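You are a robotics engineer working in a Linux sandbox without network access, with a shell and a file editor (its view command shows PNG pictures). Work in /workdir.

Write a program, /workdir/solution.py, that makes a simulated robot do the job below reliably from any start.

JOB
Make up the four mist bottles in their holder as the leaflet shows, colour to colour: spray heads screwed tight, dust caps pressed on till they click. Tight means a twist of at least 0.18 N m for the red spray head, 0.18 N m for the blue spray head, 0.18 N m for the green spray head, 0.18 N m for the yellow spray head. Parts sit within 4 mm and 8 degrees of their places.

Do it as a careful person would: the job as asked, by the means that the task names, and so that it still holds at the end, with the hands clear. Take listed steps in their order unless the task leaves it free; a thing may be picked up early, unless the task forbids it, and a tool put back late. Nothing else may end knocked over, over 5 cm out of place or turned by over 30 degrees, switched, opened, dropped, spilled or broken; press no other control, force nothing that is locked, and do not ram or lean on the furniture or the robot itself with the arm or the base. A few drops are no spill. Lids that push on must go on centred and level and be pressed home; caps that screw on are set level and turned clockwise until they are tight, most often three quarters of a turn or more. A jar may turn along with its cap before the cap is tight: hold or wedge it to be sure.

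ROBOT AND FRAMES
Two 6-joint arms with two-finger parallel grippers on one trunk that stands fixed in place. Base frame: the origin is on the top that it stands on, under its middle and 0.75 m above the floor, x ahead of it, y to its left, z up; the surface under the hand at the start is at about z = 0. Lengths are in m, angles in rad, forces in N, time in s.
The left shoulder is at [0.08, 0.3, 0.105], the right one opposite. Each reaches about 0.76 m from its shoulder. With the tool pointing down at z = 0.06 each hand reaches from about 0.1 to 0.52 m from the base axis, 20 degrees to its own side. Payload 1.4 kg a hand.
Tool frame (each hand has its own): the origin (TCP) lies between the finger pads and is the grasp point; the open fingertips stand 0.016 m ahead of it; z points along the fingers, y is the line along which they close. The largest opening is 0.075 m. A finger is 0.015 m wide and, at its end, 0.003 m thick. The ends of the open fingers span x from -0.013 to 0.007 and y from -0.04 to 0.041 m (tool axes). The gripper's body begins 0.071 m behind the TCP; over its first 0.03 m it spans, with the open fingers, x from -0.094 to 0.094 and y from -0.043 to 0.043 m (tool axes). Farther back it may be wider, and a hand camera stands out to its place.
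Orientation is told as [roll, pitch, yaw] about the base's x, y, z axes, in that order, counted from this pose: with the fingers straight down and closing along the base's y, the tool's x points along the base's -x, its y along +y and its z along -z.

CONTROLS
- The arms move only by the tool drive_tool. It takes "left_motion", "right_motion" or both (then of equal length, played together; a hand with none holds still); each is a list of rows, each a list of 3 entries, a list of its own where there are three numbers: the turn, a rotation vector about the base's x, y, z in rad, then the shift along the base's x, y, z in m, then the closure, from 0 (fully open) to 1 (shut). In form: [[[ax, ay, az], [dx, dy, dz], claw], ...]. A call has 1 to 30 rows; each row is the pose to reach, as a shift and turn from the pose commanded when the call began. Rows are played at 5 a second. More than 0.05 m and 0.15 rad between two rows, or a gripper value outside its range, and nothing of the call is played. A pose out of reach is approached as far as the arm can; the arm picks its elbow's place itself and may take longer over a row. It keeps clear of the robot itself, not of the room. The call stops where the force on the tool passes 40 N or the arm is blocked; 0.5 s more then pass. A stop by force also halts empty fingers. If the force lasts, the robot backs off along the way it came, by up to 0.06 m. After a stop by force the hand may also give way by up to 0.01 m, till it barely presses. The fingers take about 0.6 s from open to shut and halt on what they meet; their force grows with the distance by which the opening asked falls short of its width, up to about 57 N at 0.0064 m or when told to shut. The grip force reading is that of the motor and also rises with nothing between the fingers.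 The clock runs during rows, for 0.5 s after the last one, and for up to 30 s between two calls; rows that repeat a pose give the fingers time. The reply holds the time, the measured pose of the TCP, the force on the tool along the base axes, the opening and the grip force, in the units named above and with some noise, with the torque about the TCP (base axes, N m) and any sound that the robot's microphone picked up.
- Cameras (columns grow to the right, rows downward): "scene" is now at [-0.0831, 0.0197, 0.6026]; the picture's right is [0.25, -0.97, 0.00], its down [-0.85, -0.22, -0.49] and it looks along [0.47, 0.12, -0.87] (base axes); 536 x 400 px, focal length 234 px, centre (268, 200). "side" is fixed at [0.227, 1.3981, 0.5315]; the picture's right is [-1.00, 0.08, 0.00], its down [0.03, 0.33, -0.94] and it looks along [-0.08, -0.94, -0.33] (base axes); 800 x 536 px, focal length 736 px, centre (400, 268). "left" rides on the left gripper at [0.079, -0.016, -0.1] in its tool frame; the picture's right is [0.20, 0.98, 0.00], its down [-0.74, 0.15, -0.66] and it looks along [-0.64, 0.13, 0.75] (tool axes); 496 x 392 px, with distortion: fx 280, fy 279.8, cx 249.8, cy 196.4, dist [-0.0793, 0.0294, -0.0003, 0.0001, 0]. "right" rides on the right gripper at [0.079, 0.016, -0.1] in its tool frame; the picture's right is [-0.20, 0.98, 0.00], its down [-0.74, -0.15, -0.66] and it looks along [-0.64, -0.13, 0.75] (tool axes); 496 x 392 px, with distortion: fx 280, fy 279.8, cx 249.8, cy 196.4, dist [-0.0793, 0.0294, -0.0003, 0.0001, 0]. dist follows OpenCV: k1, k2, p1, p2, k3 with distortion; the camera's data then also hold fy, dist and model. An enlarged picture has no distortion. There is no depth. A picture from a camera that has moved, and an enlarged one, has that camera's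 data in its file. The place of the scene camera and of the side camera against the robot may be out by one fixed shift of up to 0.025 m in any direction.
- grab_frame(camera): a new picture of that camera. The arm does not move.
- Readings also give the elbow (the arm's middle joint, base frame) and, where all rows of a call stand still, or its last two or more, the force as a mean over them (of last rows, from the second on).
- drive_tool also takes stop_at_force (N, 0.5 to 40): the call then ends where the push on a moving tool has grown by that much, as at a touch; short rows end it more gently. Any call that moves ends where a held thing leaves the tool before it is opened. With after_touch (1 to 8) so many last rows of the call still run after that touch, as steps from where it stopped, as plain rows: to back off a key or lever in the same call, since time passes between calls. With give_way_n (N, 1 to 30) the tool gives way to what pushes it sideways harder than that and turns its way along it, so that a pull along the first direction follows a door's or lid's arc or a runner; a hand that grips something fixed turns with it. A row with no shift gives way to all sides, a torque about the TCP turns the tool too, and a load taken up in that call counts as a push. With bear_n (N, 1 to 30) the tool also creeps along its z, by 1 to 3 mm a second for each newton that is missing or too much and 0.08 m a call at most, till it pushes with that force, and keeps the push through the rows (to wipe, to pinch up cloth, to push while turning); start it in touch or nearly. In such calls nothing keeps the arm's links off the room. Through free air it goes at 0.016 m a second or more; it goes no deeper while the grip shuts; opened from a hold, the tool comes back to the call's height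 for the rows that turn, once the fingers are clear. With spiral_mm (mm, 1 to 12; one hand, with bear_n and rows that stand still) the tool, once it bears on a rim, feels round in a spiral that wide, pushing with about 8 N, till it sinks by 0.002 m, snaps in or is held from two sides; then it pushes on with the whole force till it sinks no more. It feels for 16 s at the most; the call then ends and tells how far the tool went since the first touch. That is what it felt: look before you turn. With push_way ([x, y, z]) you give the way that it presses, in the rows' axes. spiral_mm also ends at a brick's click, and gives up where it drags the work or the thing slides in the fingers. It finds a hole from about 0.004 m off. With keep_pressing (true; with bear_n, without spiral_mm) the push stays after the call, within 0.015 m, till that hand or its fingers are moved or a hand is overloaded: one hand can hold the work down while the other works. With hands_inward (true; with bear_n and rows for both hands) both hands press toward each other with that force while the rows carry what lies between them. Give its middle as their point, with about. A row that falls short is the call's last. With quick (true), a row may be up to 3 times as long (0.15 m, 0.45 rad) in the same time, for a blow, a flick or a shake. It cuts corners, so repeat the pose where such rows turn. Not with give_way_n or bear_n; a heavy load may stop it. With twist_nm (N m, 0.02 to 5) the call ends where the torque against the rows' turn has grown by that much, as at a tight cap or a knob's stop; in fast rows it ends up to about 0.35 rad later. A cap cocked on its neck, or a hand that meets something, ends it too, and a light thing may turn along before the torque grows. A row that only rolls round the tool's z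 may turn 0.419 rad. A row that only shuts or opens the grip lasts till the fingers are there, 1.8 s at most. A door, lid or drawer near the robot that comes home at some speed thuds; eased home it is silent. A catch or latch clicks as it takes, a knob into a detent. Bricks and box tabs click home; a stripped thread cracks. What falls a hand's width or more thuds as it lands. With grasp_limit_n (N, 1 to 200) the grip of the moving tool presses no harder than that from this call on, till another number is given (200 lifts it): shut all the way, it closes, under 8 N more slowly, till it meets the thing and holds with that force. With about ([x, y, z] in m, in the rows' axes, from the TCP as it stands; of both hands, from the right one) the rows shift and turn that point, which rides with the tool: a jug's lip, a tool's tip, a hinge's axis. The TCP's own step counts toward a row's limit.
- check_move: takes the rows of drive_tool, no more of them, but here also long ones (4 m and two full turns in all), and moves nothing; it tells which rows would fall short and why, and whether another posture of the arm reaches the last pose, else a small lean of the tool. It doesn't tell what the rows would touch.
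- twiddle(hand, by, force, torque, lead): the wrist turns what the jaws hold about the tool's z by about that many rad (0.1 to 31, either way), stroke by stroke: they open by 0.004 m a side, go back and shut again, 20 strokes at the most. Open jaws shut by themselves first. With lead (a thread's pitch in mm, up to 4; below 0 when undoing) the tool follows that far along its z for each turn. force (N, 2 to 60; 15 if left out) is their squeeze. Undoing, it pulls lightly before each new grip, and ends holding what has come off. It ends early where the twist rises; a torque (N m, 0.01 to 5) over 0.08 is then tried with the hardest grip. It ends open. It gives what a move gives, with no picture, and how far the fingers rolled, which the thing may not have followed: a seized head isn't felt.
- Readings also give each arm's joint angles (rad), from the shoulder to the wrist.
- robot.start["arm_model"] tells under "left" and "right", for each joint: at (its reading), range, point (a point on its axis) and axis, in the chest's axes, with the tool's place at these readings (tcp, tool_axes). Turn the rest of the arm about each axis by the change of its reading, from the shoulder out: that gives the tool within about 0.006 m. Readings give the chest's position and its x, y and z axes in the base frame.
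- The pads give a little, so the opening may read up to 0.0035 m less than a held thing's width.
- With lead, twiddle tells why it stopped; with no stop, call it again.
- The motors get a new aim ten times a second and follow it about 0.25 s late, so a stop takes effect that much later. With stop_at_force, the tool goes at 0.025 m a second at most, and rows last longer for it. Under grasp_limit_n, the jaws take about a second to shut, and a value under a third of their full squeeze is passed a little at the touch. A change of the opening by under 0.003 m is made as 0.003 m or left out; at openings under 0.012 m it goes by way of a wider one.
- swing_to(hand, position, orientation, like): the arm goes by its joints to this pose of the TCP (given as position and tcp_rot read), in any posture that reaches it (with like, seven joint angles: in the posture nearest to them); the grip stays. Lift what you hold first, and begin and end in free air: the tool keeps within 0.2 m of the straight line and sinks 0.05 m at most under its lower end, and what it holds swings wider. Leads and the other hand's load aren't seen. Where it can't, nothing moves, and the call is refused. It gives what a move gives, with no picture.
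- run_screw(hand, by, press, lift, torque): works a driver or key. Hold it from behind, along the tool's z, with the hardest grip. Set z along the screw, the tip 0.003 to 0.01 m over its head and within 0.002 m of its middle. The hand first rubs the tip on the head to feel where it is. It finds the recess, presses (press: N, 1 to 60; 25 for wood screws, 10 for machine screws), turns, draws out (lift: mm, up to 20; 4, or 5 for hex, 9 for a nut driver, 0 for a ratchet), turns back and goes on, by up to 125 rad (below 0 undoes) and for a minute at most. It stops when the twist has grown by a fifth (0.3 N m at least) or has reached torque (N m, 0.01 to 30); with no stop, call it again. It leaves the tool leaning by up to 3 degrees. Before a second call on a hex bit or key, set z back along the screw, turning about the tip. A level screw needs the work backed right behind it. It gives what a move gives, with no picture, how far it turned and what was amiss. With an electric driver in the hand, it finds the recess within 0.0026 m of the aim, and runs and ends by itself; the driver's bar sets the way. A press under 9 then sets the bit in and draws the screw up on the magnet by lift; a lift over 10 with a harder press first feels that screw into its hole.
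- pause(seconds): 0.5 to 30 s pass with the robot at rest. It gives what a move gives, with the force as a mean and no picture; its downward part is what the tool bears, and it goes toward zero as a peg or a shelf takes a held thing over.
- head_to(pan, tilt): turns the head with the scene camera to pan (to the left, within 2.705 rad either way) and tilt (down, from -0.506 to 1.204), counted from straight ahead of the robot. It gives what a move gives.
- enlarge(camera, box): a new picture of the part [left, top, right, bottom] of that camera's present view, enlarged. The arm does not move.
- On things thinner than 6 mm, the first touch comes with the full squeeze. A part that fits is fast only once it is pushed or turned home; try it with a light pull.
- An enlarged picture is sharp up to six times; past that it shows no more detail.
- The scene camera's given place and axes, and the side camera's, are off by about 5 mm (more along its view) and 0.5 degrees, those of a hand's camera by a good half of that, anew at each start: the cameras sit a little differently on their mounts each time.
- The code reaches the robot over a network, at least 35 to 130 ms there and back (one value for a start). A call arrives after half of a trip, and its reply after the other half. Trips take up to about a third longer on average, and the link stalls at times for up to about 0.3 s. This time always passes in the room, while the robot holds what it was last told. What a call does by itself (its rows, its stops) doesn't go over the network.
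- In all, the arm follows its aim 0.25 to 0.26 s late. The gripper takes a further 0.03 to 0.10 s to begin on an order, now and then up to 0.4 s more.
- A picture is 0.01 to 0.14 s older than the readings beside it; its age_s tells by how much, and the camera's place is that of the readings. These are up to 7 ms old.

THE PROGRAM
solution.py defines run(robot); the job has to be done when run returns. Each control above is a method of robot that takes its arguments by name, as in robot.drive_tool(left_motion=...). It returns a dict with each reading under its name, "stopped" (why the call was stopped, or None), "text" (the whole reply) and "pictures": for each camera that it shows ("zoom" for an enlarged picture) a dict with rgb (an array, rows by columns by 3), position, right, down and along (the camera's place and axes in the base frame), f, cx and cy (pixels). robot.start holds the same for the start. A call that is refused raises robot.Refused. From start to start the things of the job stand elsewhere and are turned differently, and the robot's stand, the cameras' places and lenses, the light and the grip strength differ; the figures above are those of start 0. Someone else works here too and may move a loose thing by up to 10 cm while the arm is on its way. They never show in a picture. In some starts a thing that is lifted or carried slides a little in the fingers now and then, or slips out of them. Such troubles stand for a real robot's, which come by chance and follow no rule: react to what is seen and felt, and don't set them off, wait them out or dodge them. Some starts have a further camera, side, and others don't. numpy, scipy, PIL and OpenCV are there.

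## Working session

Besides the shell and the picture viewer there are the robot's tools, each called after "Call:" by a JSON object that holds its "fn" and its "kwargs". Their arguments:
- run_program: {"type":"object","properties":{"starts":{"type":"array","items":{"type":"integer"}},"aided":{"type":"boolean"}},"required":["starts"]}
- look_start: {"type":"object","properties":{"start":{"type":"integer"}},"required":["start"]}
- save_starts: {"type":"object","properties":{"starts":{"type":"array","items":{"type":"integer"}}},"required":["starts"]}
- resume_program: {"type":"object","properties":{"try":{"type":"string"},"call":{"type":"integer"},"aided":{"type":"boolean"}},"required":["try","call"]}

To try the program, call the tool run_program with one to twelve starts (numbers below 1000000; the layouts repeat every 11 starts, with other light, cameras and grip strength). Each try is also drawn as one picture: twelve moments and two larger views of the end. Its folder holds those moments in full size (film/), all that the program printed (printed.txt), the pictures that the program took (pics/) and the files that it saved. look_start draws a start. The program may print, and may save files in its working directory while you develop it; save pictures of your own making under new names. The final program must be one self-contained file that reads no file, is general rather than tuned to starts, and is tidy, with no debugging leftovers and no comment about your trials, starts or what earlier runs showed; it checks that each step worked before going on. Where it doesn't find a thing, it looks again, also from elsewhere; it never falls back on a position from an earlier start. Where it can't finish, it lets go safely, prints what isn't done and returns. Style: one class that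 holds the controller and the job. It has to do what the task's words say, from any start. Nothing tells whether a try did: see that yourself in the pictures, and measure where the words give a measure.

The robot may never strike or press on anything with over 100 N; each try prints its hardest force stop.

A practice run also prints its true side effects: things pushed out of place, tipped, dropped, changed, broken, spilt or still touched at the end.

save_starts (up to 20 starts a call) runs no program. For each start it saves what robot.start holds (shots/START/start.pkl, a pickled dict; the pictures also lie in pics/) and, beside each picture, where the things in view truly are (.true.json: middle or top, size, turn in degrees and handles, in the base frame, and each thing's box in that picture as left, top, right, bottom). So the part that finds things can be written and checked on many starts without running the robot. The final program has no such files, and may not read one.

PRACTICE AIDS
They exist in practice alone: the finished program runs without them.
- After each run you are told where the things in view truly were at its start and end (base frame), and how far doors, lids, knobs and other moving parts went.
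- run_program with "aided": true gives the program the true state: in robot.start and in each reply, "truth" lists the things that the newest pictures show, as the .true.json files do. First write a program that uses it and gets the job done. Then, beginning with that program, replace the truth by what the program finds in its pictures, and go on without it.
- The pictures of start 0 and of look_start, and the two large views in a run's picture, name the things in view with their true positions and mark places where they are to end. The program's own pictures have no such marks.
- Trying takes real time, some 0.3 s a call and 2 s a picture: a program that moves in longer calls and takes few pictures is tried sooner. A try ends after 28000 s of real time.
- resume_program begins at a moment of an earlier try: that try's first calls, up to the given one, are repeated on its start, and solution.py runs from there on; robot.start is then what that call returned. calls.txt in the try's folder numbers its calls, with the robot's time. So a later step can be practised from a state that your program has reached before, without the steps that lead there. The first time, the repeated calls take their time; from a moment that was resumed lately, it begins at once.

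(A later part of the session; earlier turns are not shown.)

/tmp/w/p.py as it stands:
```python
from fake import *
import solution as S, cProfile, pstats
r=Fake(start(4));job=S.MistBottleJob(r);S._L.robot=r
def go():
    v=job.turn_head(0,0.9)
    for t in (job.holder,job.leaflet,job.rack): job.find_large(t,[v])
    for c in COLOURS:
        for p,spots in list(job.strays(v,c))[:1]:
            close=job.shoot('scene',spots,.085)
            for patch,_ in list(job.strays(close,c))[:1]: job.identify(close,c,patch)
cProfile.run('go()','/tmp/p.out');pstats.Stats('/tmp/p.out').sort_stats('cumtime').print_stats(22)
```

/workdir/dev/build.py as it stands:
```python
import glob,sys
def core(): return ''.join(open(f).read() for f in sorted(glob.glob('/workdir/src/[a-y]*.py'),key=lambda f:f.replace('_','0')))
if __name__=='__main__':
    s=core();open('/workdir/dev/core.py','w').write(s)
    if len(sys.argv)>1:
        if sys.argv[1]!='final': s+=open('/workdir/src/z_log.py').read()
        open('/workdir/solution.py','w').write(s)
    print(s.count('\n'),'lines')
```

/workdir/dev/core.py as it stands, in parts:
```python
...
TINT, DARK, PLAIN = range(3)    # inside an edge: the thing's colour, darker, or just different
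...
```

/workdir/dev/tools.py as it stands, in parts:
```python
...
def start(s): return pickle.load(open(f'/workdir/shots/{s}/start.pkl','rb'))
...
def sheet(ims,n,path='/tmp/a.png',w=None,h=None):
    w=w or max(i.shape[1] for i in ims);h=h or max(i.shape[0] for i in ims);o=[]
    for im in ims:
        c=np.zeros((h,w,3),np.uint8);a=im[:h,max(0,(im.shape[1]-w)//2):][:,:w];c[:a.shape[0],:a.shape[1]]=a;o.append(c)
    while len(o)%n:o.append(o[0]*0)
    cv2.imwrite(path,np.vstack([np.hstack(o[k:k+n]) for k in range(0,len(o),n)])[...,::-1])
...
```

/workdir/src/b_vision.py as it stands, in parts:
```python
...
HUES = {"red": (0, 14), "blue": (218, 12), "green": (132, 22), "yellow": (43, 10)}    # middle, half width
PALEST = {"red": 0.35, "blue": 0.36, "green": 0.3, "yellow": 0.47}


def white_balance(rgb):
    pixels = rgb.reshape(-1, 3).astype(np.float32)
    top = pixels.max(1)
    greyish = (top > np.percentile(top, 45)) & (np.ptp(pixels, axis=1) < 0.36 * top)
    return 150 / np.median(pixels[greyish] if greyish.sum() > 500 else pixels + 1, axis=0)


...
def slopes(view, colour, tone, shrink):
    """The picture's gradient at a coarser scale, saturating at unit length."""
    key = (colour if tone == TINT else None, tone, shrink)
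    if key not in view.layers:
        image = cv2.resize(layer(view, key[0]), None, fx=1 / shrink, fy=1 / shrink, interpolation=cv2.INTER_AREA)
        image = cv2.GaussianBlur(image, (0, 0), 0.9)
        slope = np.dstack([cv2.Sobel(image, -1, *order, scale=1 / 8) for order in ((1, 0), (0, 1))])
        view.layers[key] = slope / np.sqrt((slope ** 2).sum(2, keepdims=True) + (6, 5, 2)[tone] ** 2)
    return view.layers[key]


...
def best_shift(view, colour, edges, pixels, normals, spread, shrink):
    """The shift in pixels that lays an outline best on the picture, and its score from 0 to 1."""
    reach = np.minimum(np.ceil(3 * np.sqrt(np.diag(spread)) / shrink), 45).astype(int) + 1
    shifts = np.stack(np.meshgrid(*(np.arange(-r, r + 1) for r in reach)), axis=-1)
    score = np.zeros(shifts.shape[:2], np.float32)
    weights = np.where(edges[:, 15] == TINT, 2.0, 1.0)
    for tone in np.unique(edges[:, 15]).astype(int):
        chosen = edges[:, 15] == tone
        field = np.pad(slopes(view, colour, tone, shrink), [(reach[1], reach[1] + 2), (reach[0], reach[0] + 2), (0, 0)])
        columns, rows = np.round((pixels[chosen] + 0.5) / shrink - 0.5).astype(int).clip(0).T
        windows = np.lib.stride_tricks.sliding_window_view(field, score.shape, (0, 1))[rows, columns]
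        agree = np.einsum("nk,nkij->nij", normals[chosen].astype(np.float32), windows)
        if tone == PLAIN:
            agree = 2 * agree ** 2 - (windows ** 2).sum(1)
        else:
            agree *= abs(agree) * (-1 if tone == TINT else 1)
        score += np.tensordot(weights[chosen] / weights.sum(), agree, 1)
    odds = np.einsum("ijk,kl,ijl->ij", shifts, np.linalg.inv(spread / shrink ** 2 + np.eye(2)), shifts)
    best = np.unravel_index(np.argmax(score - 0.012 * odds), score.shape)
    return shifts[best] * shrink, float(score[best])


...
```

```bash
cd /workdir/src; python - <<'E'
s=open('b_vision.py').read()
s=s.replace('''        slope = np.dstack([cv2.Sobel(image, -1, *order, scale=1 / 8) for order in ((1, 0), (0, 1))])
        view.layers[key] = slope / np.sqrt((slope ** 2).sum(2, keepdims=True) + (6, 5, 2)[tone] ** 2)''','''        slope = np.array([cv2.Sobel(image, -1, *order, scale=1 / 8) for order in ((1, 0), (0, 1))])
        slope /= np.sqrt((slope ** 2).sum(0) + (6, 5, 2)[tone] ** 2)
        view.layers[key] = np.pad(slope, [(0, 0), (BORDER, BORDER), (BORDER, BORDER)])''')
s=s.replace('''"""The picture's gradient at a coarser scale, saturating at unit length."""''','''"""The picture's gradient at a coarser scale, saturating at unit length, with a blank border."""''')
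s=s.replace('''

def white_balance''','''BORDER = 48


def white_balance''')
s=s.replace('''"yellow": 0.47}
BORDER''','''"yellow": 0.47}
BORDER''')
a=s.index('        field = np.pad(slopes');b=s.index('        score += np.tensordot(weights')
s=s[:a]+'''        columns, rows = (np.round((pixels[chosen] + 0.5) / shrink - 0.5).astype(int) + BORDER - reach).T
        dx, dy = (np.lib.stride_tricks.sliding_window_view(field, score.shape)[rows, columns]
                  for field in slopes(view, colour, tone, shrink))
        nx, ny = normals[chosen].T.astype(np.float32)[..., None, None]
        agree = nx * dx + ny * dy
        if tone == PLAIN:
            agree = agree ** 2 - (nx * dy - ny * dx) ** 2
        else:
            agree *= abs(agree) * (-1 if tone == TINT else 1)
'''+s[b:]
s=s.replace('''weights = np.where(edges[:, 15] == TINT, 2.0, 1.0)
    for tone''','''weights = np.where(edges[:, 15] == TINT, 2, 1).astype(np.float32)
    for tone''').replace("/ shrink), 45).astype(int) + 1","/ shrink), BORDER - 4).astype(int) + 1")
open('b_vision.py','w').write(s)
E
grep -n -B2 -A3 "^BORDER" b_vision.py; cd ../dev; python build.py dev; cd /tmp/w;  export PYTHONPATH=$PYTHONPATH:/workdir/dev:/workdir; OPENBLAS_NUM_THREADS=1 python p.py | cut -c1-130 | tail -24 | head -14; time python p.py >/dev/null; time OPENBLAS_NUM_THREADS=1 python p.py > /dev/null
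```

```text
5-HUES = {"red": (0, 14), "blue": (218, 12), "green": (132, 22), "yellow": (43, 10)}    # middle, half width
6-PALEST = {"red": 0.35, "blue": 0.36, "green": 0.3, "yellow": 0.47}
7:BORDER = 48
8-
9-
10-def white_balance(rgb):
1552 lines
        1    0.000    0.000    7.722    7.722 {built-in method builtins.exec}
        1    0.000    0.000    7.722    7.722 <string>:1(<module>)
        1    0.000    0.000    7.722    7.722 /tmp/w/p.py:4(go)
      170    0.100    0.001    6.666    0.039 /workdir/solution.py:510(fit)
        4    0.003    0.001    6.339    1.585 /workdir/solution.py:1062(identify)
      168    0.116    0.001    3.902    0.023 /workdir/solution.py:484(rough_fit)
     1826    1.315    0.001    2.906    0.002 /workdir/solution.py:440(best_shift)
      506    0.103    0.000    1.173    0.002 /workdir/solution.py:406(outline)
     12/8    0.000    0.000    1.044    0.131 /workdir/solution.py:1439(g)
        3    0.001    0.000    1.017    0.339 /workdir/solution.py:1021(find_large)
    44378    0.991    0.000    0.991    0.000 {method 'reduce' of 'numpy.ufunc' objects}
     1176    0.337    0.000    0.893    0.001 /workdir/solution.py:463(find_edges)
     3170    0.148    0.000    0.865    0.000 /workdir/solution.py:427(trace)
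     1562    0.369    0.000    0.844    0.001 /workdir/solution.py:397(pierce)
real	0m9.715s
user	0m16.757s
sys	0m0.286s

real	0m9.859s
user	0m9.483s
sys	0m0.301s
```

Call:
{"fn": "run_program", "kwargs": {"starts": [44,45,46,49], "aided": true}}

```text
start 44: the program ran to its end; ended at 124 s after 84 calls; force stops 0; side effects: none; picture: runs/023_start44/film.png
truly, at the start (base frame, m): bottle holder middle [0.321, 0.141, 0.02], turned -90.0 degrees; red mist bottle middle [0.12, 0.133, 0.068], turned -8.0 degrees; dip tube middle [0.404, -0.169, 0.077], turned -65.0 degrees; blue mist bottle middle [0.16, 0.603, 0.068], turned 49.0 degrees; dip tube middle [0.425, -0.212, 0.077], turned -65.0 degrees; green mist bottle middle [0.121, 0.4, 0.068], turned -137.0 degrees; dip tube middle [0.445, -0.256, 0.077], turned -65.0 degrees; yellow mist bottle middle [0.209, 0.262, 0.068], turned 36.0 degrees; dip tube middle [0.465, -0.299, 0.077], turned -65.0 degrees; red spray head middle [0.423, -0.023, 0.013], turned 131.0 degrees; red dust cap middle [0.244, -0.393, 0.012], turned 89.0 degrees; blue spray head middle [0.143, -0.389, 0.013], turned -119.0 degrees; blue dust cap middle [0.319, -0.331, 0.012], turned -140.0 degrees; green spray head middle [0.194, 0.025, 0.013], turned -9.0 degrees; green dust cap middle [0.26, -0.063, 0.012], turned 169.0 degrees; yellow spray head middle [0.161, -0.124, 0.013], turned 70.0 degrees
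truly, at the end (base frame, m): bottle holder middle [0.321, 0.141, 0.02], turned -90.0 degrees; red mist bottle middle [0.12, 0.133, 0.068], turned -8.0 degrees; dip tube middle [0.404, -0.169, 0.077], turned -65.0 degrees; blue mist bottle middle [0.16, 0.603, 0.068], turned 49.0 degrees; dip tube middle [0.425, -0.212, 0.077], turned -65.0 degrees; green mist bottle middle [0.121, 0.4, 0.068], turned -137.0 degrees; dip tube middle [0.445, -0.256, 0.077], turned -65.0 degrees; yellow mist bottle middle [0.209, 0.262, 0.068], turned 36.0 degrees; dip tube middle [0.465, -0.299, 0.077], turned -65.0 degrees; red spray head middle [0.423, -0.023, 0.013], turned 131.0 degrees; red dust cap middle [0.244, -0.393, 0.012], turned 89.0 degrees; blue spray head middle [0.143, -0.389, 0.013], turned -119.0 degrees; blue dust cap middle [0.319, -0.331, 0.012], turned -140.0 degrees; green spray head middle [0.194, 0.025, 0.013], turned -9.0 degrees; green dust cap middle [0.26, -0.063, 0.012], turned 169.0 degrees; yellow spray head middle [0.161, -0.124, 0.013], turned 70.0 degrees

start 45: the program ran to its end; ended at 140 s after 94 calls; force stops 0; side effects: none; picture: runs/023_start45/film.png
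truly, at the start (base frame, m): bottle holder middle [0.282, -0.167, 0.02], turned 10.0 degrees; red mist bottle middle [0.159, -0.062, 0.068], turned -15.0 degrees; dip tube middle [0.369, -0.389, 0.077], turned -87.0 degrees; blue mist bottle middle [0.251, 0.257, 0.068], turned 1.0 degrees; dip tube middle [0.372, -0.437, 0.077], turned -87.0 degrees; green mist bottle middle [0.378, 0.07, 0.068], turned 14.0 degrees; dip tube middle [0.375, -0.485, 0.077], turned -87.0 degrees; yellow mist bottle middle [0.247, 0.167, 0.068], turned 8.0 degrees; dip tube middle [0.378, -0.533, 0.077], turned -87.0 degrees; red spray head middle [0.281, -0.479, 0.013], turned 87.0 degrees; red dust cap middle [0.281, -0.546, 0.012], turned 173.0 degrees; blue spray head middle [0.077, -0.587, 0.013], turned -102.0 degrees; blue dust cap middle [0.272, -0.65, 0.012], turned -162.0 degrees; green spray head middle [0.236, -0.294, 0.013], turned -119.0 degrees; green dust cap middle [0.229, -0.383, 0.012], turned -112.0 degrees; yellow spray head middle [0.498, -0.497, 0.013], turned -48.0 degrees
truly, at the end (base frame, m): bottle holder middle [0.282, -0.167, 0.02], turned 10.0 degrees; red mist bottle middle [0.159, -0.062, 0.068], turned -15.0 degrees; dip tube middle [0.369, -0.389, 0.077], turned -87.0 degrees; blue mist bottle middle [0.251, 0.257, 0.068], turned 1.0 degrees; dip tube middle [0.372, -0.437, 0.077], turned -87.0 degrees; green mist bottle middle [0.378, 0.07, 0.068], turned 14.0 degrees; dip tube middle [0.375, -0.485, 0.077], turned -87.0 degrees; yellow mist bottle middle [0.247, 0.167, 0.068], turned 8.0 degrees; dip tube middle [0.378, -0.533, 0.077], turned -87.0 degrees; red spray head middle [0.281, -0.479, 0.013], turned 87.0 degrees; red dust cap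 middle [0.281, -0.546, 0.012], turned 173.0 degrees; blue spray head middle [0.077, -0.587, 0.013], turned -102.0 degrees; blue dust cap middle [0.272, -0.65, 0.012], turned -162.0 degrees; green spray head middle [0.236, -0.294, 0.013], turned -119.0 degrees; green dust cap middle [0.229, -0.383, 0.012], turned -112.0 degrees; yellow spray head middle [0.498, -0.497, 0.013], turned -48.0 degrees

start 46: the program ran to its end; ended at 146 s after 98 calls; force stops 0; side effects: none; picture: runs/023_start46/film.png
truly, at the start (base frame, m): bottle holder middle [0.285, -0.228, 0.02], turned -85.0 degrees; red mist bottle middle [0.125, -0.094, 0.068], turned 108.0 degrees; dip tube middle [0.351, -0.504, 0.077], turned -93.0 degrees; blue mist bottle middle [0.246, 0.053, 0.068], turned -77.0 degrees; dip tube middle [0.348, -0.552, 0.077], turned -93.0 degrees; green mist bottle middle [0.082, 0.093, 0.068], turned -55.0 degrees; dip tube middle [0.346, -0.6, 0.077], turned -93.0 degrees; yellow mist bottle middle [0.129, 0.022, 0.023], turned 2.0 degrees; dip tube middle [0.343, -0.648, 0.077], turned -93.0 degrees; red spray head middle [0.428, -0.611, 0.013], turned -129.0 degrees; red dust cap middle [0.202, -0.399, 0.012], turned -11.0 degrees; blue spray head middle [0.195, -0.633, 0.013], turned 9.0 degrees; blue dust cap middle [0.142, -0.189, 0.012], turned 95.0 degrees; green spray head middle [0.359, -0.738, 0.013], turned 146.0 degrees; green dust cap middle [0.208, -0.536, 0.012], turned -168.0 degrees; yellow spray head middle [0.1, -0.441, 0.013], turned -132.0 degrees
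truly, at the end (base frame, m): bottle holder middle [0.285, -0.228, 0.02], turned -85.0 degrees; red mist bottle middle [0.125, -0.094, 0.068], turned 108.0 degrees; dip tube middle [0.351, -0.504, 0.077], turned -93.0 degrees; blue mist bottle middle [0.246, 0.053, 0.068], turned -77.0 degrees; dip tube middle [0.348, -0.552, 0.077], turned -93.0 degrees; green mist bottle middle [0.082, 0.093, 0.068], turned -55.0 degrees; dip tube middle [0.346, -0.6, 0.077], turned -93.0 degrees; yellow mist bottle middle [0.129, 0.022, 0.023], turned 2.0 degrees; dip tube middle [0.343, -0.648, 0.077], turned -93.0 degrees; red spray head middle [0.428, -0.611, 0.013], turned -129.0 degrees; red dust cap middle [0.202, -0.399, 0.012], turned -11.0 degrees; blue spray head middle [0.195, -0.633, 0.013], turned 9.0 degrees; blue dust cap middle [0.142, -0.189, 0.012], turned 95.0 degrees; green spray head middle [0.359, -0.738, 0.013], turned 146.0 degrees; green dust cap middle [0.208, -0.536, 0.012], turned -168.0 degrees; yellow spray head middle [0.1, -0.441, 0.013], turned -132.0 degrees

start 49: the program ran to its end; ended at 101 s after 72 calls; force stops 0; side effects: none; picture: runs/023_start49/film.png
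truly, at the start (base frame, m): bottle holder middle [0.324, 0.195, 0.02], turned 89.0 degrees; red mist bottle middle [0.298, 0.414, 0.068], turned -153.0 degrees; dip tube middle [0.432, -0.085, 0.077], turned -90.0 degrees; blue mist bottle middle [0.09, 0.157, 0.068], turned -154.0 degrees; dip tube middle [0.433, -0.133, 0.077], turned -90.0 degrees; green mist bottle middle [0.192, 0.491, 0.068], turned 122.0 degrees; dip tube middle [0.434, -0.182, 0.077], turned -89.0 degrees; yellow mist bottle middle [0.418, 0.419, 0.068], turned 122.0 degrees; dip tube middle [0.434, -0.228, 0.077], turned -90.0 degrees; red spray head middle [0.424, 0.051, 0.013], turned -125.0 degrees; red dust cap middle [0.26, -0.141, 0.012], turned 18.0 degrees; blue spray head middle [0.179, -0.136, 0.013], turned 156.0 degrees; blue dust cap middle [0.163, 0.112, 0.012], turned -126.0 degrees; green spray head middle [0.422, 0.162, 0.013], turned 91.0 degrees; green dust cap middle [0.22, 0.012, 0.012], turned -123.0 degrees; yellow spray head middle [0.156, 0.037, 0.013], turned 161.0 degrees
truly, at the end (base frame, m): bottle holder middle [0.324, 0.195, 0.02], turned 89.0 degrees; red mist bottle middle [0.298, 0.414, 0.068], turned -153.0 degrees; dip tube middle [0.432, -0.085, 0.077], turned -90.0 degrees; blue mist bottle middle [0.09, 0.157, 0.068], turned -154.0 degrees; dip tube middle [0.433, -0.133, 0.077], turned -90.0 degrees; green mist bottle middle [0.192, 0.491, 0.068], turned 122.0 degrees; dip tube middle [0.434, -0.182, 0.077], turned -89.0 degrees; yellow mist bottle middle [0.418, 0.419, 0.068], turned 122.0 degrees; dip tube middle [0.434, -0.228, 0.077], turned -90.0 degrees; red spray head middle [0.424, 0.051, 0.013], turned -125.0 degrees; red dust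 cap middle [0.26, -0.141, 0.012], turned 18.0 degrees; blue spray head middle [0.179, -0.136, 0.013], turned 156.0 degrees; blue dust cap middle [0.163, 0.112, 0.012], turned -126.0 degrees; green spray head middle [0.422, 0.162, 0.013], turned 91.0 degrees; green dust cap middle [0.22, 0.012, 0.012], turned -123.0 degrees; yellow spray head middle [0.156, 0.037, 0.013], turned 161.0 degrees
```

```bash
cd /workdir/runs; grep -v "route\|legs\|adopt \|turn_head" 023_start44/log.txt | cut -c1-210; for s in 45 46 49; do echo; grep "see#\|\* \|real\|!!\|>>" 023_start$s/log.txt | cut -c1-190 | sed 's/^\[[0-9]* [0-9]*s\] *//'; done
```

```text
[3 10s]  survey
[11 17s]   find_large bottle holder [scene,scene,scene]
[12 17s]      adopted #12 q0.96 [331.4 136.1  -0. ]  E[10.4 -4.9 -0.5] 180d
[12 17s]    flip bottle holder
[12 17s]   find_large leaflet [scene,scene,scene]
[13 17s]      adopted #13 q0.93 [510.1 120.2   0.1] 
[13 17s]   find_large tube rack [scene,scene,scene]
[14 17s]      adopted #14 q0.87 [ 437.8 -236.6    0.3] 
[17 21s]     adopted #17 q0.94 [ 231.  -395.1   11.7]  E[ 1.9 -2.5 -0.3] 0d
[18 21s]     adopted #18 q0.92 [413.7 -37.6  18.9]  E[ 6.6 -0.6 -0.2] 0d
[22 21s]     adopted #22 q0.94 [ 331.6 -344.8   11.7]  E[ 2.9 -2.4 -0.3] 0d
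[22 21s]   flip blue dust cap
[24 21s]     adopted #24 q0.84 [202.7  44.1  19. ]  E[ 5.4 -1.8 -0.2] 0d
[24 21s]     adopted #24 q0.91 [261.7 -80.2  11.8]  E[ 4.7 -2.5 -0.2] 1d
[26 21s]     adopted #26 q0.91 [ 146.5 -120.7   18.9]  E[ 5.4 -3.7 -0.2] 1d
[26 21s]     adopted #26 q0.84 [181.8 -88.7  11.7] 
[27 21s]     adopted #27 q0.83 [218.1 262.6   0.3]  E[ 9.3  0.3 -0.2] 0d
[30 40s]     adopted #30 q0.86 [129.4 120.7   0.3]  E[  8.7 -12.3  -0.2] 1d
[37 47s]     adopted #37 q0.88 [123.8 404.9   0.4]  E[ 3.   4.5 -0.2] 0d
[48 62s]     adopted #48 q0.94 [ 169.  -404.    18.9]  E[ 7.5 -4.7 -0. ] 0d
[74 97s]  calibrate left
[74 97s]   park left
[74 97s]  calibrate right
[76 102s]   see#76 right f262 0.3s rhe:0.98/2 ghe:0.93/1 gca:0.92/8 yca:0.97/3 ho:0.85/6 ~rbo:0.54/4 ~gbo:0.06/1 ybo:0.78/4 le:0.77/5 | 
[78 107s]   see#78 right f262 0.2s rhe:0.93/6 ghe:0.90/3 yhe:0.91/1 gca:0.92/1 yca:0.94/10 ho:0.92/7 ~le:0.57/19 | 
[80 111s]   see#80 right f262 0.4s rhe:0.86/3 ghe:0.94/10 yhe:0.92/9 gca:0.92/4 yca:0.91/3 ho:0.84/1 rbo:0.84/8 gbo:0.82/2 ybo:0.78/2 ra:0.99/4 tu:0.86/1 tu:0.89/1 tu:0.95/1 le:0.88/4 | 
[83 117s]   see#83 right f262 0.1s bhe:0.93/19 rca:0.91/4 bca:0.95/2 | 
[83 117s]   park right
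[85 124s]    * leaflet [521.  131.4  -0.2] sense 0.0 on None
[85 124s]    * bottle holder [338.2 145.4  -0.6] sense 2.6 on None E[17.2  4.5 -1.1] 1d
[85 124s]    * tube rack [ 452.6 -233.1    0.3] sense 0.0 on None
[85 124s]    * red mist bottle [134.4 135.3   0.4] sense 0.0 on None E[14.2  2.1 -0.1] 0d
[85 124s]    * blue mist bottle UNKNOWN
[85 124s]    * green mist bottle [132.7 405.1   0.5] sense 0.0 on None E[12.2  5.1  0. ] 0d
[85 124s]    * yellow mist bottle [223.6 266.7   0.2] sense 0.0 on None E[14.7  4.6 -0.3] 0d
[85 124s]    * red spray head [425.4 -34.2  18.1] sense 0.0 on None E[18.4  2.5 -1.1] 0d
[85 124s]    * blue spray head [ 176.7 -399.    18.9] sense 0.0 on None E[15.1  0.1 -0. ] 1d
[85 124s]    * green spray head [212.3  46.9  18.9] sense 0.0 on None E[14.9  1.  -0.1] 0d
[85 124s]    * yellow spray head [ 156.7 -117.5   19. ] sense 0.0 on None E[15.6 -0.5 -0.3] 1d
[85 124s]    * red dust cap [ 245.1 -392.3   11.8] sense 0.4 on None E[16.1  0.4 -0.2] 0d
[85 124s]    * blue dust cap [ 325.8 -319.5   11.9] sense 0.2 on None E[16.5  0.  -0.2] 180d
[85 124s]    * green dust cap [272.2 -77.2  11.6] sense 0.5 on None E[15.2  0.5 -0.4] 1d
[85 124s]    * yellow dust cap [191.9 -85.2  11.7] sense 0.0 on None
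[85 124s]    * dip tube [ 483.  -297.8   11.5] sense 0.0 on tube rack E[18.   0.8  0.5] 0d
[85 124s]    * dip tube [ 463.2 -254.7   11.4] sense 0.0 on tube rack E[17.9  1.4  0.4] 0d
[85 124s]    * dip tube [ 443.3 -211.2   11.5] sense 0.0 on tube rack E[18.1  0.7  0.5] 0d
[85 124s]    * dip tube [ 422.2 -167.8   11.2] sense 0.0 on tube rack E[18.   1.2  0.2] 0d
[85 124s]    * left off [0. 0. 0. 0. 0. 0.] sag [ 0.  3.  5.  5. 15.  5.] mount [0. 0. 0. 0. 0. 0.]
[85 124s]    * right off [  8.8 -21.8 -12.2 -62.5  28.1  58.3] sag [ 0.   2.7  3.9 12.7 17.   4.9] mount [-1.5  2.   8.1 -0.1 -3.5 -0.7]
[85 124s]    * scene [14.7  9.2 -8.5  2.3  3.1 -8.1  3.9 -4.3 -1.5]
[85 124s]  real 138.4575924873352 cpu 39.227659011

see#73 left f262 0.4s ~rhe:0.17/0 ghe:0.97/1 yhe:0.87/3 ho:0.90/4 rbo:0.89/6 gbo:0.88/4 ra:0.94/3 tu:0.68/19 tu:0.58/6 tu:0.78/4 tu:0.92/4 le:0.87/13 | 
see#75 left f262 0.1s bbo:0.84/9 gbo:0.90/6 ybo:0.97/2 le:0.99/1 | 
see#77 left f262 0.5s rhe:0.75/4 bhe:0.70/1 yhe:0.97/1 rca:0.71/1 ho:0.73/6 rbo:0.86/6 gbo:0.89/3 ybo:0.72/2 ra:0.96/1 tu:0.72/1 tu:0.71/3 tu:0.74/1 le:0.60/25 | 
see#81 left f262 0.3s rhe:0.90/3 bhe:0.83/7 ghe:0.89/3 rca:0.99/4 bca:0.94/6 gca:0.98/0 ho:0.92/2 rbo:0.87/4 ra:0.97/4 tu:0.69/1 tu:0.76/2 tu:0.98/3 | 
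see#84 right f262 0.3s rhe:0.96/5 yhe:0.95/5 rca:0.96/8 bca:0.98/1 gca:0.91/4 ra:0.92/3 ~tu:0.67/37 tu:0.92/10 tu:0.94/7 tu:0.89/11 | 
see#88 right f262 0.3s ghe:0.91/10 ho:0.88/16 ~rbo:0.39/6 bbo:0.64/9 gbo:0.74/1 ybo:0.83/1 le:0.92/15 | 
see#91 right f262 0.4s rhe:0.97/23 ghe:0.95/22 ~yhe:0.88/29 rca:0.88/10 ~bca:0.92/34 gca:0.90/4 ho:0.98/5 ra:0.73/3 ~tu:0.60/28 tu:0.76/2 tu:0.71/3 ~tu:0.41/1 le:0.63/11 | 
see#94 right f262 0.2s ghe:0.71/10 ~gca:0.00/0 ho:0.84/5 rbo:0.96/6 gbo:0.92/2 | 
* leaflet [501.1 -77.8  -0. ] sense 0.0 on None
* bottle holder [ 277.  -163.3   -0.8] sense 3.1 on None E[-4.8  3.7 -1.3] 1d
* tube rack [ 368.1 -460.5    0.1] sense 0.0 on None
* red mist bottle [152.5 -57.3   0.3] sense 0.0 on None E[-6.2  4.5 -0.2] 0d
* blue mist bottle [245.3 263.3   0.3] sense 0.0 on None E[-5.4  6.4 -0.2] 0d
* green mist bottle [373.1  75.3   0.2] sense 0.0 on None E[-4.8  5.2 -0.3] 0d
* yellow mist bottle [242.1 172.5  -0.1] sense 0.0 on None E[-4.7  5.4 -0.6] 0d
* red spray head [ 254.5 -477.3   19.2] sense 0.0 on None E[-5.4  0.5 -0. ] 0d
* blue spray head [  89.3 -591.8   19.2] sense 0.0 on None E[-8.3  0.1  0.3] 1d
* green spray head [ 249.1 -301.9   19. ] sense 0.0 on None E[-5.4  2.3 -0. ] 0d
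* yellow spray head [ 509.2 -482.2   18.7] sense 0.0 on None E[-4.5  0.6 -0.4] 0d
* red dust cap [ 276.3 -532.    11.5] sense 0.8 on None E[-6.7 -0.9 -0.5] 179d
* blue dust cap [ 260.2 -635.5   11.6] sense 0.0 on None E[-7.1  0.2 -0.4] 180d
* green dust cap [ 209.3 -375.3   11.9] sense 0.4 on None E[-5.9  2.  -0.1] 180d
* yellow dust cap UNKNOWN
* dip tube [ 376.2 -528.3   11.3] sense 0.0 on tube rack E[-1.5  5.2  0.3] 1d
* dip tube [ 369.3 -485.6   11.1] sense 0.0 on tube rack E[-5.9 -0.3  0.1] 0d
* dip tube [ 367.4 -437.3   11.6] sense 0.0 on tube rack E[-4.6  0.3  0.6] 0d
* dip tube [ 364.7 -388.4   11.5] sense 0.0 on tube rack E[-3.8  0.5  0.5] 0d
* left off [ -3.5 -18.6  15.5  -3.5 -16.9 -17.5] sag [0.  2.1 3.7 5.9 0.3 5. ] mount [-1.8  5.4 -9.5  1.3  1.7  1.9]
* right off [-27.1 -21.7 -41.7  49.5 -29.4  61. ] sag [ 0.   7.   3.8  9.8 17.9  4.4] mount [-0.1 -3.8 -1.9  2.4  0.6  1.2]
* scene [-21.8   9.4 -12.   -0.5  -5.5  -7.    4.8   4.5   6. ]
real 140.1319887638092 cpu 29.232830874

see#75 left f262 0.2s ~ho:0.35/10 rbo:0.88/4 ybo:0.70/9 | 
see#79 left f262 0.4s bhe:0.96/4 rca:0.99/3 bca:0.83/2 gca:0.94/0 yca:0.96/1 ho:0.81/5 rbo:0.85/2 bbo:0.94/3 ybo:0.90/6 ra:0.84/7 tu:0.87/1 tu:0.78/6 tu:0.76/18 tu:0.85/6 | 
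see#84 left f262 0.2s bca:0.72/5 ho:0.76/5 rbo:0.85/2 ybo:0.93/3 | 
see#86 left f262 0.4s bhe:1.00/0 rca:0.99/0 gca:0.99/1 ho:0.96/3 rbo:0.85/6 bbo:0.87/3 ybo:0.90/1 ra:0.94/0 ~tu:0.43/1 tu:0.76/6 le:0.87/15 | 
see#90 right f262 0.2s rca:0.79/2 bca:0.95/4 ho:0.82/18 rbo:0.74/1 ybo:0.82/10 ~le:0.85/28 | 
see#95 right f262 0.1s bca:0.90/10 ho:0.95/0 rbo:0.81/4 bbo:0.86/1 ybo:0.88/1 | 
* leaflet [ 443.4 -295.4   -0.4] sense 0.0 on None
* bottle holder [ 303.7 -234.5   -0.5] sense 1.1 on None E[18.6 -6.6 -1. ] 0d
* tube rack [ 364.1 -586.4    0.2] sense 0.0 on None
* red mist bottle [142.  -96.2   0.4] sense 0.0 on None E[16.8 -2.1 -0.1] 0d
* blue mist bottle [264.8  49.8   0.7] sense 0.0 on None E[18.7 -3.1  0.2] 0d
* green mist bottle [100.7  89.9   0.6] sense 0.0 on None E[18.7 -2.9  0.1] 0d
* yellow mist bottle [145.1  87.   22.5] sense 0.0 on None E[18.5 -2.4 -0.5] 0d
* red spray head UNKNOWN
* blue spray head [ 206.1 -623.1   19.2] sense 0.0 on None E[ 14.1 -11.1   0.2] 1d
* green spray head UNKNOWN
* yellow spray head [ 131.  -459.8   19.2] sense 0.0 on None E[15.7 -4.1  0.2] 2d
* red dust cap [ 221.2 -391.4   11.3] sense 2.3 on None E[16.2 -7.1 -0.6] 1d
* blue dust cap [ 173.5 -192.5   11.4] sense 0.5 on None E[16.6 -4.6 -0.6] 179d
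* green dust cap [ 377.7 -799.8   11.7] sense 0.0 on None E[ 163.5 -250.2   -0.3] 13d
* yellow dust cap [ 365.6 -447.1   11.5] sense 0.0 on None
* dip tube [ 368.6 -514.4   10.9] sense 0.0 on tube rack E[ 17.4 -10.3  -0.1] 0d
* dip tube [ 367.7 -562.    11.3] sense 0.0 on tube rack E[ 18.7 -10.1   0.3] 1d
* dip tube [ 357.7 -611.1   11.4] sense 0.0 on tube rack E[ 11.  -11.2   0.4] 1d
* dip tube [ 361.7 -658.8   11.3] sense 0.0 on tube rack E[ 18.7 -11.    0.3] 0d
* left off [ -1.9  11.4 -41.8 -73.9  -7.  -35.1] sag [ 0.  -1.7  5.8 21.2 13.3  5.1] mount [-1.  -0.2 -2.1  1.3  3.7  3.2]
* right off [-46.   50.  -40.7  -8.7 -33.5 -19.7] sag [ 0.  -1.2  2.7  9.1 14.5  4.9] mount [  3.4  -1.4 -10.4   2.5  -0.1  -2. ]
* scene [24.8 -6.9 -0.6  3.   0.4 12.9 10.9  2.1  7.1]
real 151.49308133125305 cpu 39.554214205

see#63 right f262 0.3s rhe:0.96/2 bhe:0.96/0 yhe:0.94/2 rca:0.95/4 bca:0.93/2 gca:0.93/5 yca:0.90/0 ho:0.90/5 rbo:0.79/2 ~ra:0.61/12 tu:0.62/2 le:0.59/9 | 
see#66 right f262 0.1s bhe:0.97/6 rca:0.96/0 gca:0.91/1 yca:0.95/1 ra:0.87/1 tu:0.98/1 tu:0.98/1 | 
see#69 right f262 0.4s rhe:0.91/1 bhe:0.89/7 ghe:0.77/0 yhe:0.89/1 rca:0.89/2 bca:0.96/8 gca:0.93/1 yca:0.97/1 ho:0.90/5 ~rbo:0.51/3 ~gbo:0.05/0 ra:0.92/21 tu:0.84/1 tu:0.79/1 le:
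see#71 right f262 0.2s rhe:0.89/2 ghe:0.87/1 yhe:0.93/5 bca:0.96/8 gca:0.90/0 ho:0.91/2 bbo:0.82/4 le:0.78/4 | 
* leaflet [510.1 229.9  -0.4] sense 0.0 on None
* bottle holder [323.8 199.1  -0.9] sense 1.7 on None E[-0.3  4.2 -1.4] 0d
* tube rack [ 432.2 -158.7    1.2] sense 0.0 on None
* red mist bottle [297.3 420.9  -0. ] sense 0.0 on None E[-0.7  7.3 -0.5] 0d
* blue mist bottle [ 86.4 159.3   0.4] sense 0.0 on None E[-3.6  2.2 -0.1] 0d
* green mist bottle [189.4 498.2   0.5] sense 0.0 on None E[-2.4  7.8 -0. ] 0d
* yellow mist bottle [416.2 422.9   0.7] sense 0.0 on None E[-1.5  4.2  0.2] 0d
* red spray head [441.5  41.   18.7] sense 0.0 on None E[ 0.   2.  -0.1] 1d
* blue spray head [ 167.2 -156.2   19. ] sense 0.0 on None E[-3.  -1.  -0.3] 1d
* green spray head [402.1 165.1  18.5] sense 0.0 on None E[ 1.2  3.6 -0.7] 0d
* yellow spray head [146.6  18.   19. ] sense 0.0 on None E[-2.5  1.  -0.3] 1d
* red dust cap [ 262.1 -155.4   11.6] sense 0.2 on None E[-2.5 -0.1 -0.4] 180d
* blue dust cap [172.3 104.3  11.4] sense 0.7 on None E[-2.9  1.1 -0.5] 0d
* green dust cap [231.2   3.6  11.3] sense 0.5 on None E[-1.4 -0.1 -0.7] 0d
* yellow dust cap [346.5 -81.8  11.4] sense 0.4 on None
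* dip tube [432.2 -86.   12.6] sense 0.0 on tube rack E[ 0.1 -1.1  1.6] 0d
* dip tube [ 432.5 -134.4   12.4] sense 0.0 on tube rack E[-0.5 -1.4  1.4] 0d
* dip tube [ 433.2 -183.2   12.1] sense 0.0 on tube rack E[-0.9 -1.5  1.1] 0d
* dip tube [ 432.8 -230.7   11.8] sense 0.0 on tube rack E[-1.2 -3.1  0.8] 0d
* left off [0. 0. 0. 0. 0. 0.] sag [ 0.  3.  5.  5. 15.  5.] mount [0. 0. 0. 0. 0. 0.]
* right off [  3.9   5.6 -26.3  20.1  27.9 -34.2] sag [ 0.   0.9  4.3 -1.  16.4  5. ] mount [-3.6 -0.2 -1.1  1.2 -0.5  0.7]
* scene [  4.2 -14.4 -10.    1.1   0.4   0.5   5.1  -5.8   4.4]
real 105.65844082832336 cpu 23.900574035
```

```bash
cd /workdir/dev; cat > ov.py <<'E'
import sys,glob,cv2,numpy as np
def go(specs,n=4,w=420):
    ims=[]
    for sp in specs:
        run,ids=sp.split(':');d=sorted(glob.glob(f'/workdir/runs/{run}' if '_' in run else f'/workdir/runs/*_start{run}'))[-1]
        for i in ids.split(','):
            a,_,b=i.partition('-')
            for k in range(int(a),int(b or a)+1):
                im=cv2.imread(f'{d}/ov/{k:04d}.jpg') if glob.glob(f'{d}/ov/{k:04d}.jpg') else None
                if im is not None: ims.append(cv2.resize(im,(w,int(w*.77)),interpolation=cv2.INTER_AREA))
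    n=min(n,len(ims))
    while len(ims)%n:ims.append(ims[0]*0)
    cv2.imwrite('/tmp/a.png',np.vstack([np.hstack(ims[k:k+n]) for k in range(0,len(ims),n)]))
a=sys.argv[1:];n=4;w=420
if a[0].isdigit(): n=int(a.pop(0));w=520 if n<=3 else 420 if n==4 else 330
go(a,n,w)
E
grep "turn_head\|adopted" ../runs/023_start46/log.txt | cut -c1-100 | awk '{printf "%s; ", $0} END{print ""}' | sed 's/  */ /g'; python ov.py 3 44:7,9,11 46:7,9,11
```

```text
[5 12s] turn_head 0.7 0.95; [7 14s] turn_head -0.7 0.95; [9 16s] turn_head 0 0.95; [12 18s] adopted #12 q0.98 [ 270.7 -225. 0. ] E[-14.3 3. -0.5] 1d; [13 18s] adopted #13 q0.89 [ 408.1 -281.3 0.2] ; [13 18s] turn_head -0.9485 0.6681; [16 22s] adopted #16 q0.96 [ 329.8 -556.7 0.1] ; [16 22s] turn_head 0 0.95; [19 24s] adopted #19 q0.93 [ 178.7 -411. 11.8] E[-20.4 2.7 -0.2] 180d; [21 24s] adopted #21 q0.93 [ 106.8 -184.3 11.8] E[-20.2 5.9 -0.3] 0d; [22 24s] adopted #22 q0.89 [ 192.4 -549.5 11.8] E[-18.6 1.2 -0.2] 0d; [23 24s] adopted #23 q0.81 [ 330.3 -433.4 11.8] ; [24 24s] adopted #24 q0.68 [108. 98.4 23.2] E[-18.5 8.9 0.6] 0d; [25 24s] turn_head -0.7 0.95; [28 38s] turn_head 0.7 0.95; [31 42s] adopted #31 q0.86 [109.2 -89.7 0.4] E[-16. 4. -0.2] 0d; [35 48s] turn_head 0.7 0.95; [37 49s] turn_head -0.7 0.95; [39 52s] turn_head 0 0.95; [41 53s] turn_head 0 0.95; [45 55s] turn_head -0.7 0.95; [48 58s] turn_head 0.7 0.95; [55 68s] turn_head 0.7 0.95; [57 69s] turn_head -0.7 0.95; [59 72s] turn_head 0 0.95; [61 73s] turn_head 0 0.95; [64 74s] turn_head -0.7 0.95; [68 78s] adopted #68 q0.95 [ 180.5 -608.3 19. ] E[-11.3 3.8 -0.1] 0d; [68 78s] turn_head 0.7 0.95; [77 93s] adopted #77 q0.90 [255.8 60.4 0.2] E[ 9.8 7.3 -0.3] 0d; [82 102s] adopted #82 q0.79 [ 123.9 -448.3 19.2] E[8.7 7.4 0.3] 2d; [87 112s] adopted #87 q0.77 [ 379.6 -800.8 11.7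] E[ 165.3 -251.2 -0.3] 13d; [97 136s] adopted #97 q0.88 [100.7 89.9 0.6] E[18.7 -2.9 0.1] 0d; 
```

View /tmp/a.png

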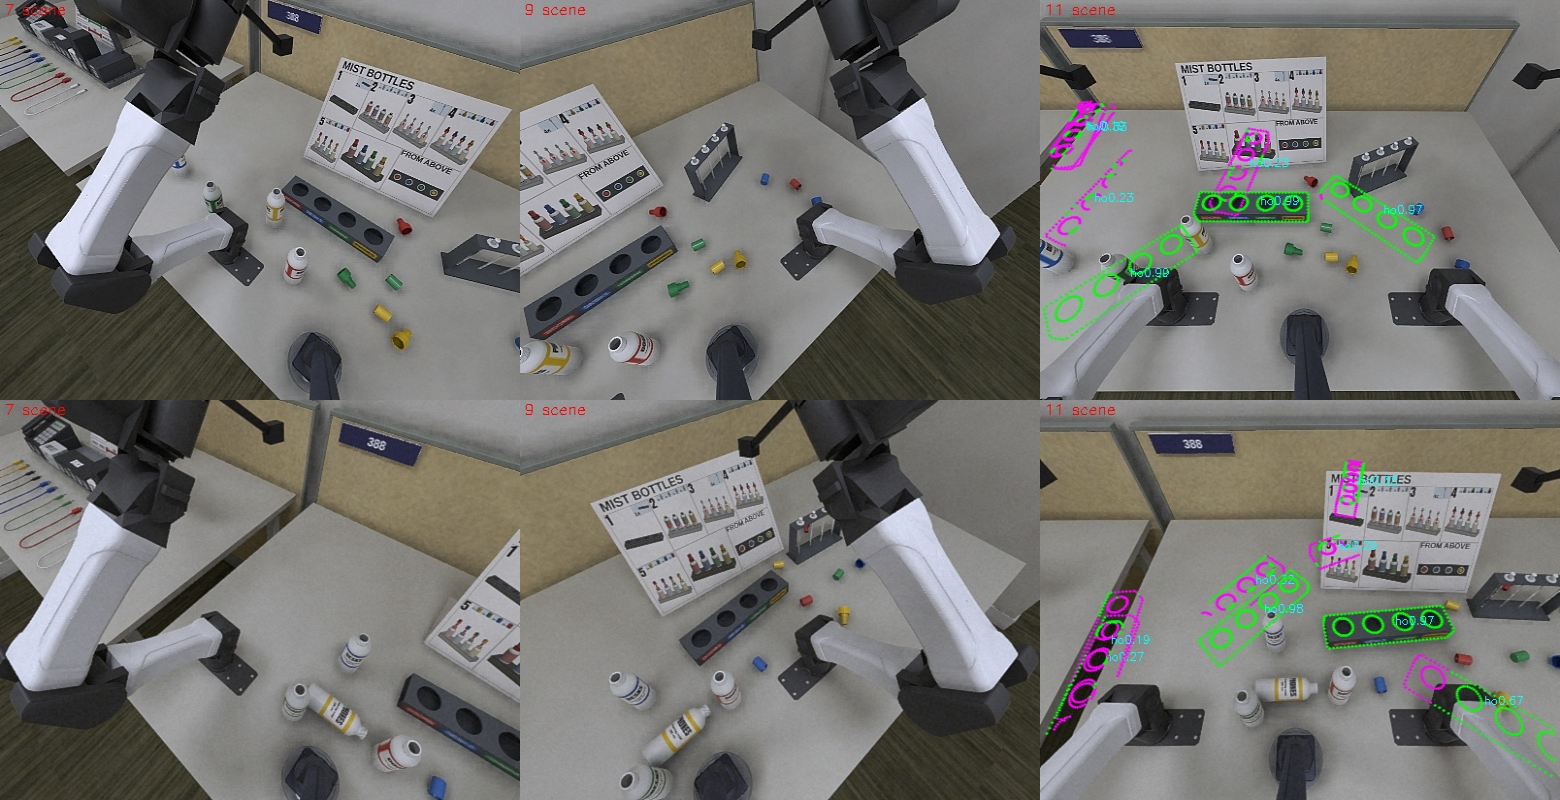

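```bash
cd /workdir/dev; ls ../runs/023_start44/pics | head -4; python - <<'E'
from tools import *
from lay import layout
import os
ims=[]
for s in (44,45,46,49):
    d=f'/workdir/runs/023_start{s}/pics'
    for f in sorted(glob.glob(d+'/*zoom*.png')):
        tj=f[:-4]+'.true.json'
        if not os.path.exists(tj): continue
        j=json.load(open(f[:-4]+'.json'));print(j) if not ims and 0 else 0
        break
print(open(sorted(glob.glob(d+'/*zoom*.json'))[5]).read()[:600])
sheet([cv2.resize(start(s)['pictures'][c]['rgb'],(520,380)) for s,c in((9,'scene'),(10,'scene'),(8,'scene'))]+[cv2.resize(start(s)['pictures'].get('side',start(s)['pictures']['right'])['rgb'],(520,380)) for s in(9,10,8)],3)
E
```

```text
000_left.json
000_left.png
000_right.json
000_right.png
{"position": [-0.0706, -0.0, 0.6122], "right": [-0.0002, -1.0, 0.0], "down": [-0.8129, 0.0001, -0.5824], "along": [0.5824, -0.0001, -0.8129], "f": 1341.8, "cx": -29.1, "cy": 358.8, "age_s": 0.048}
```

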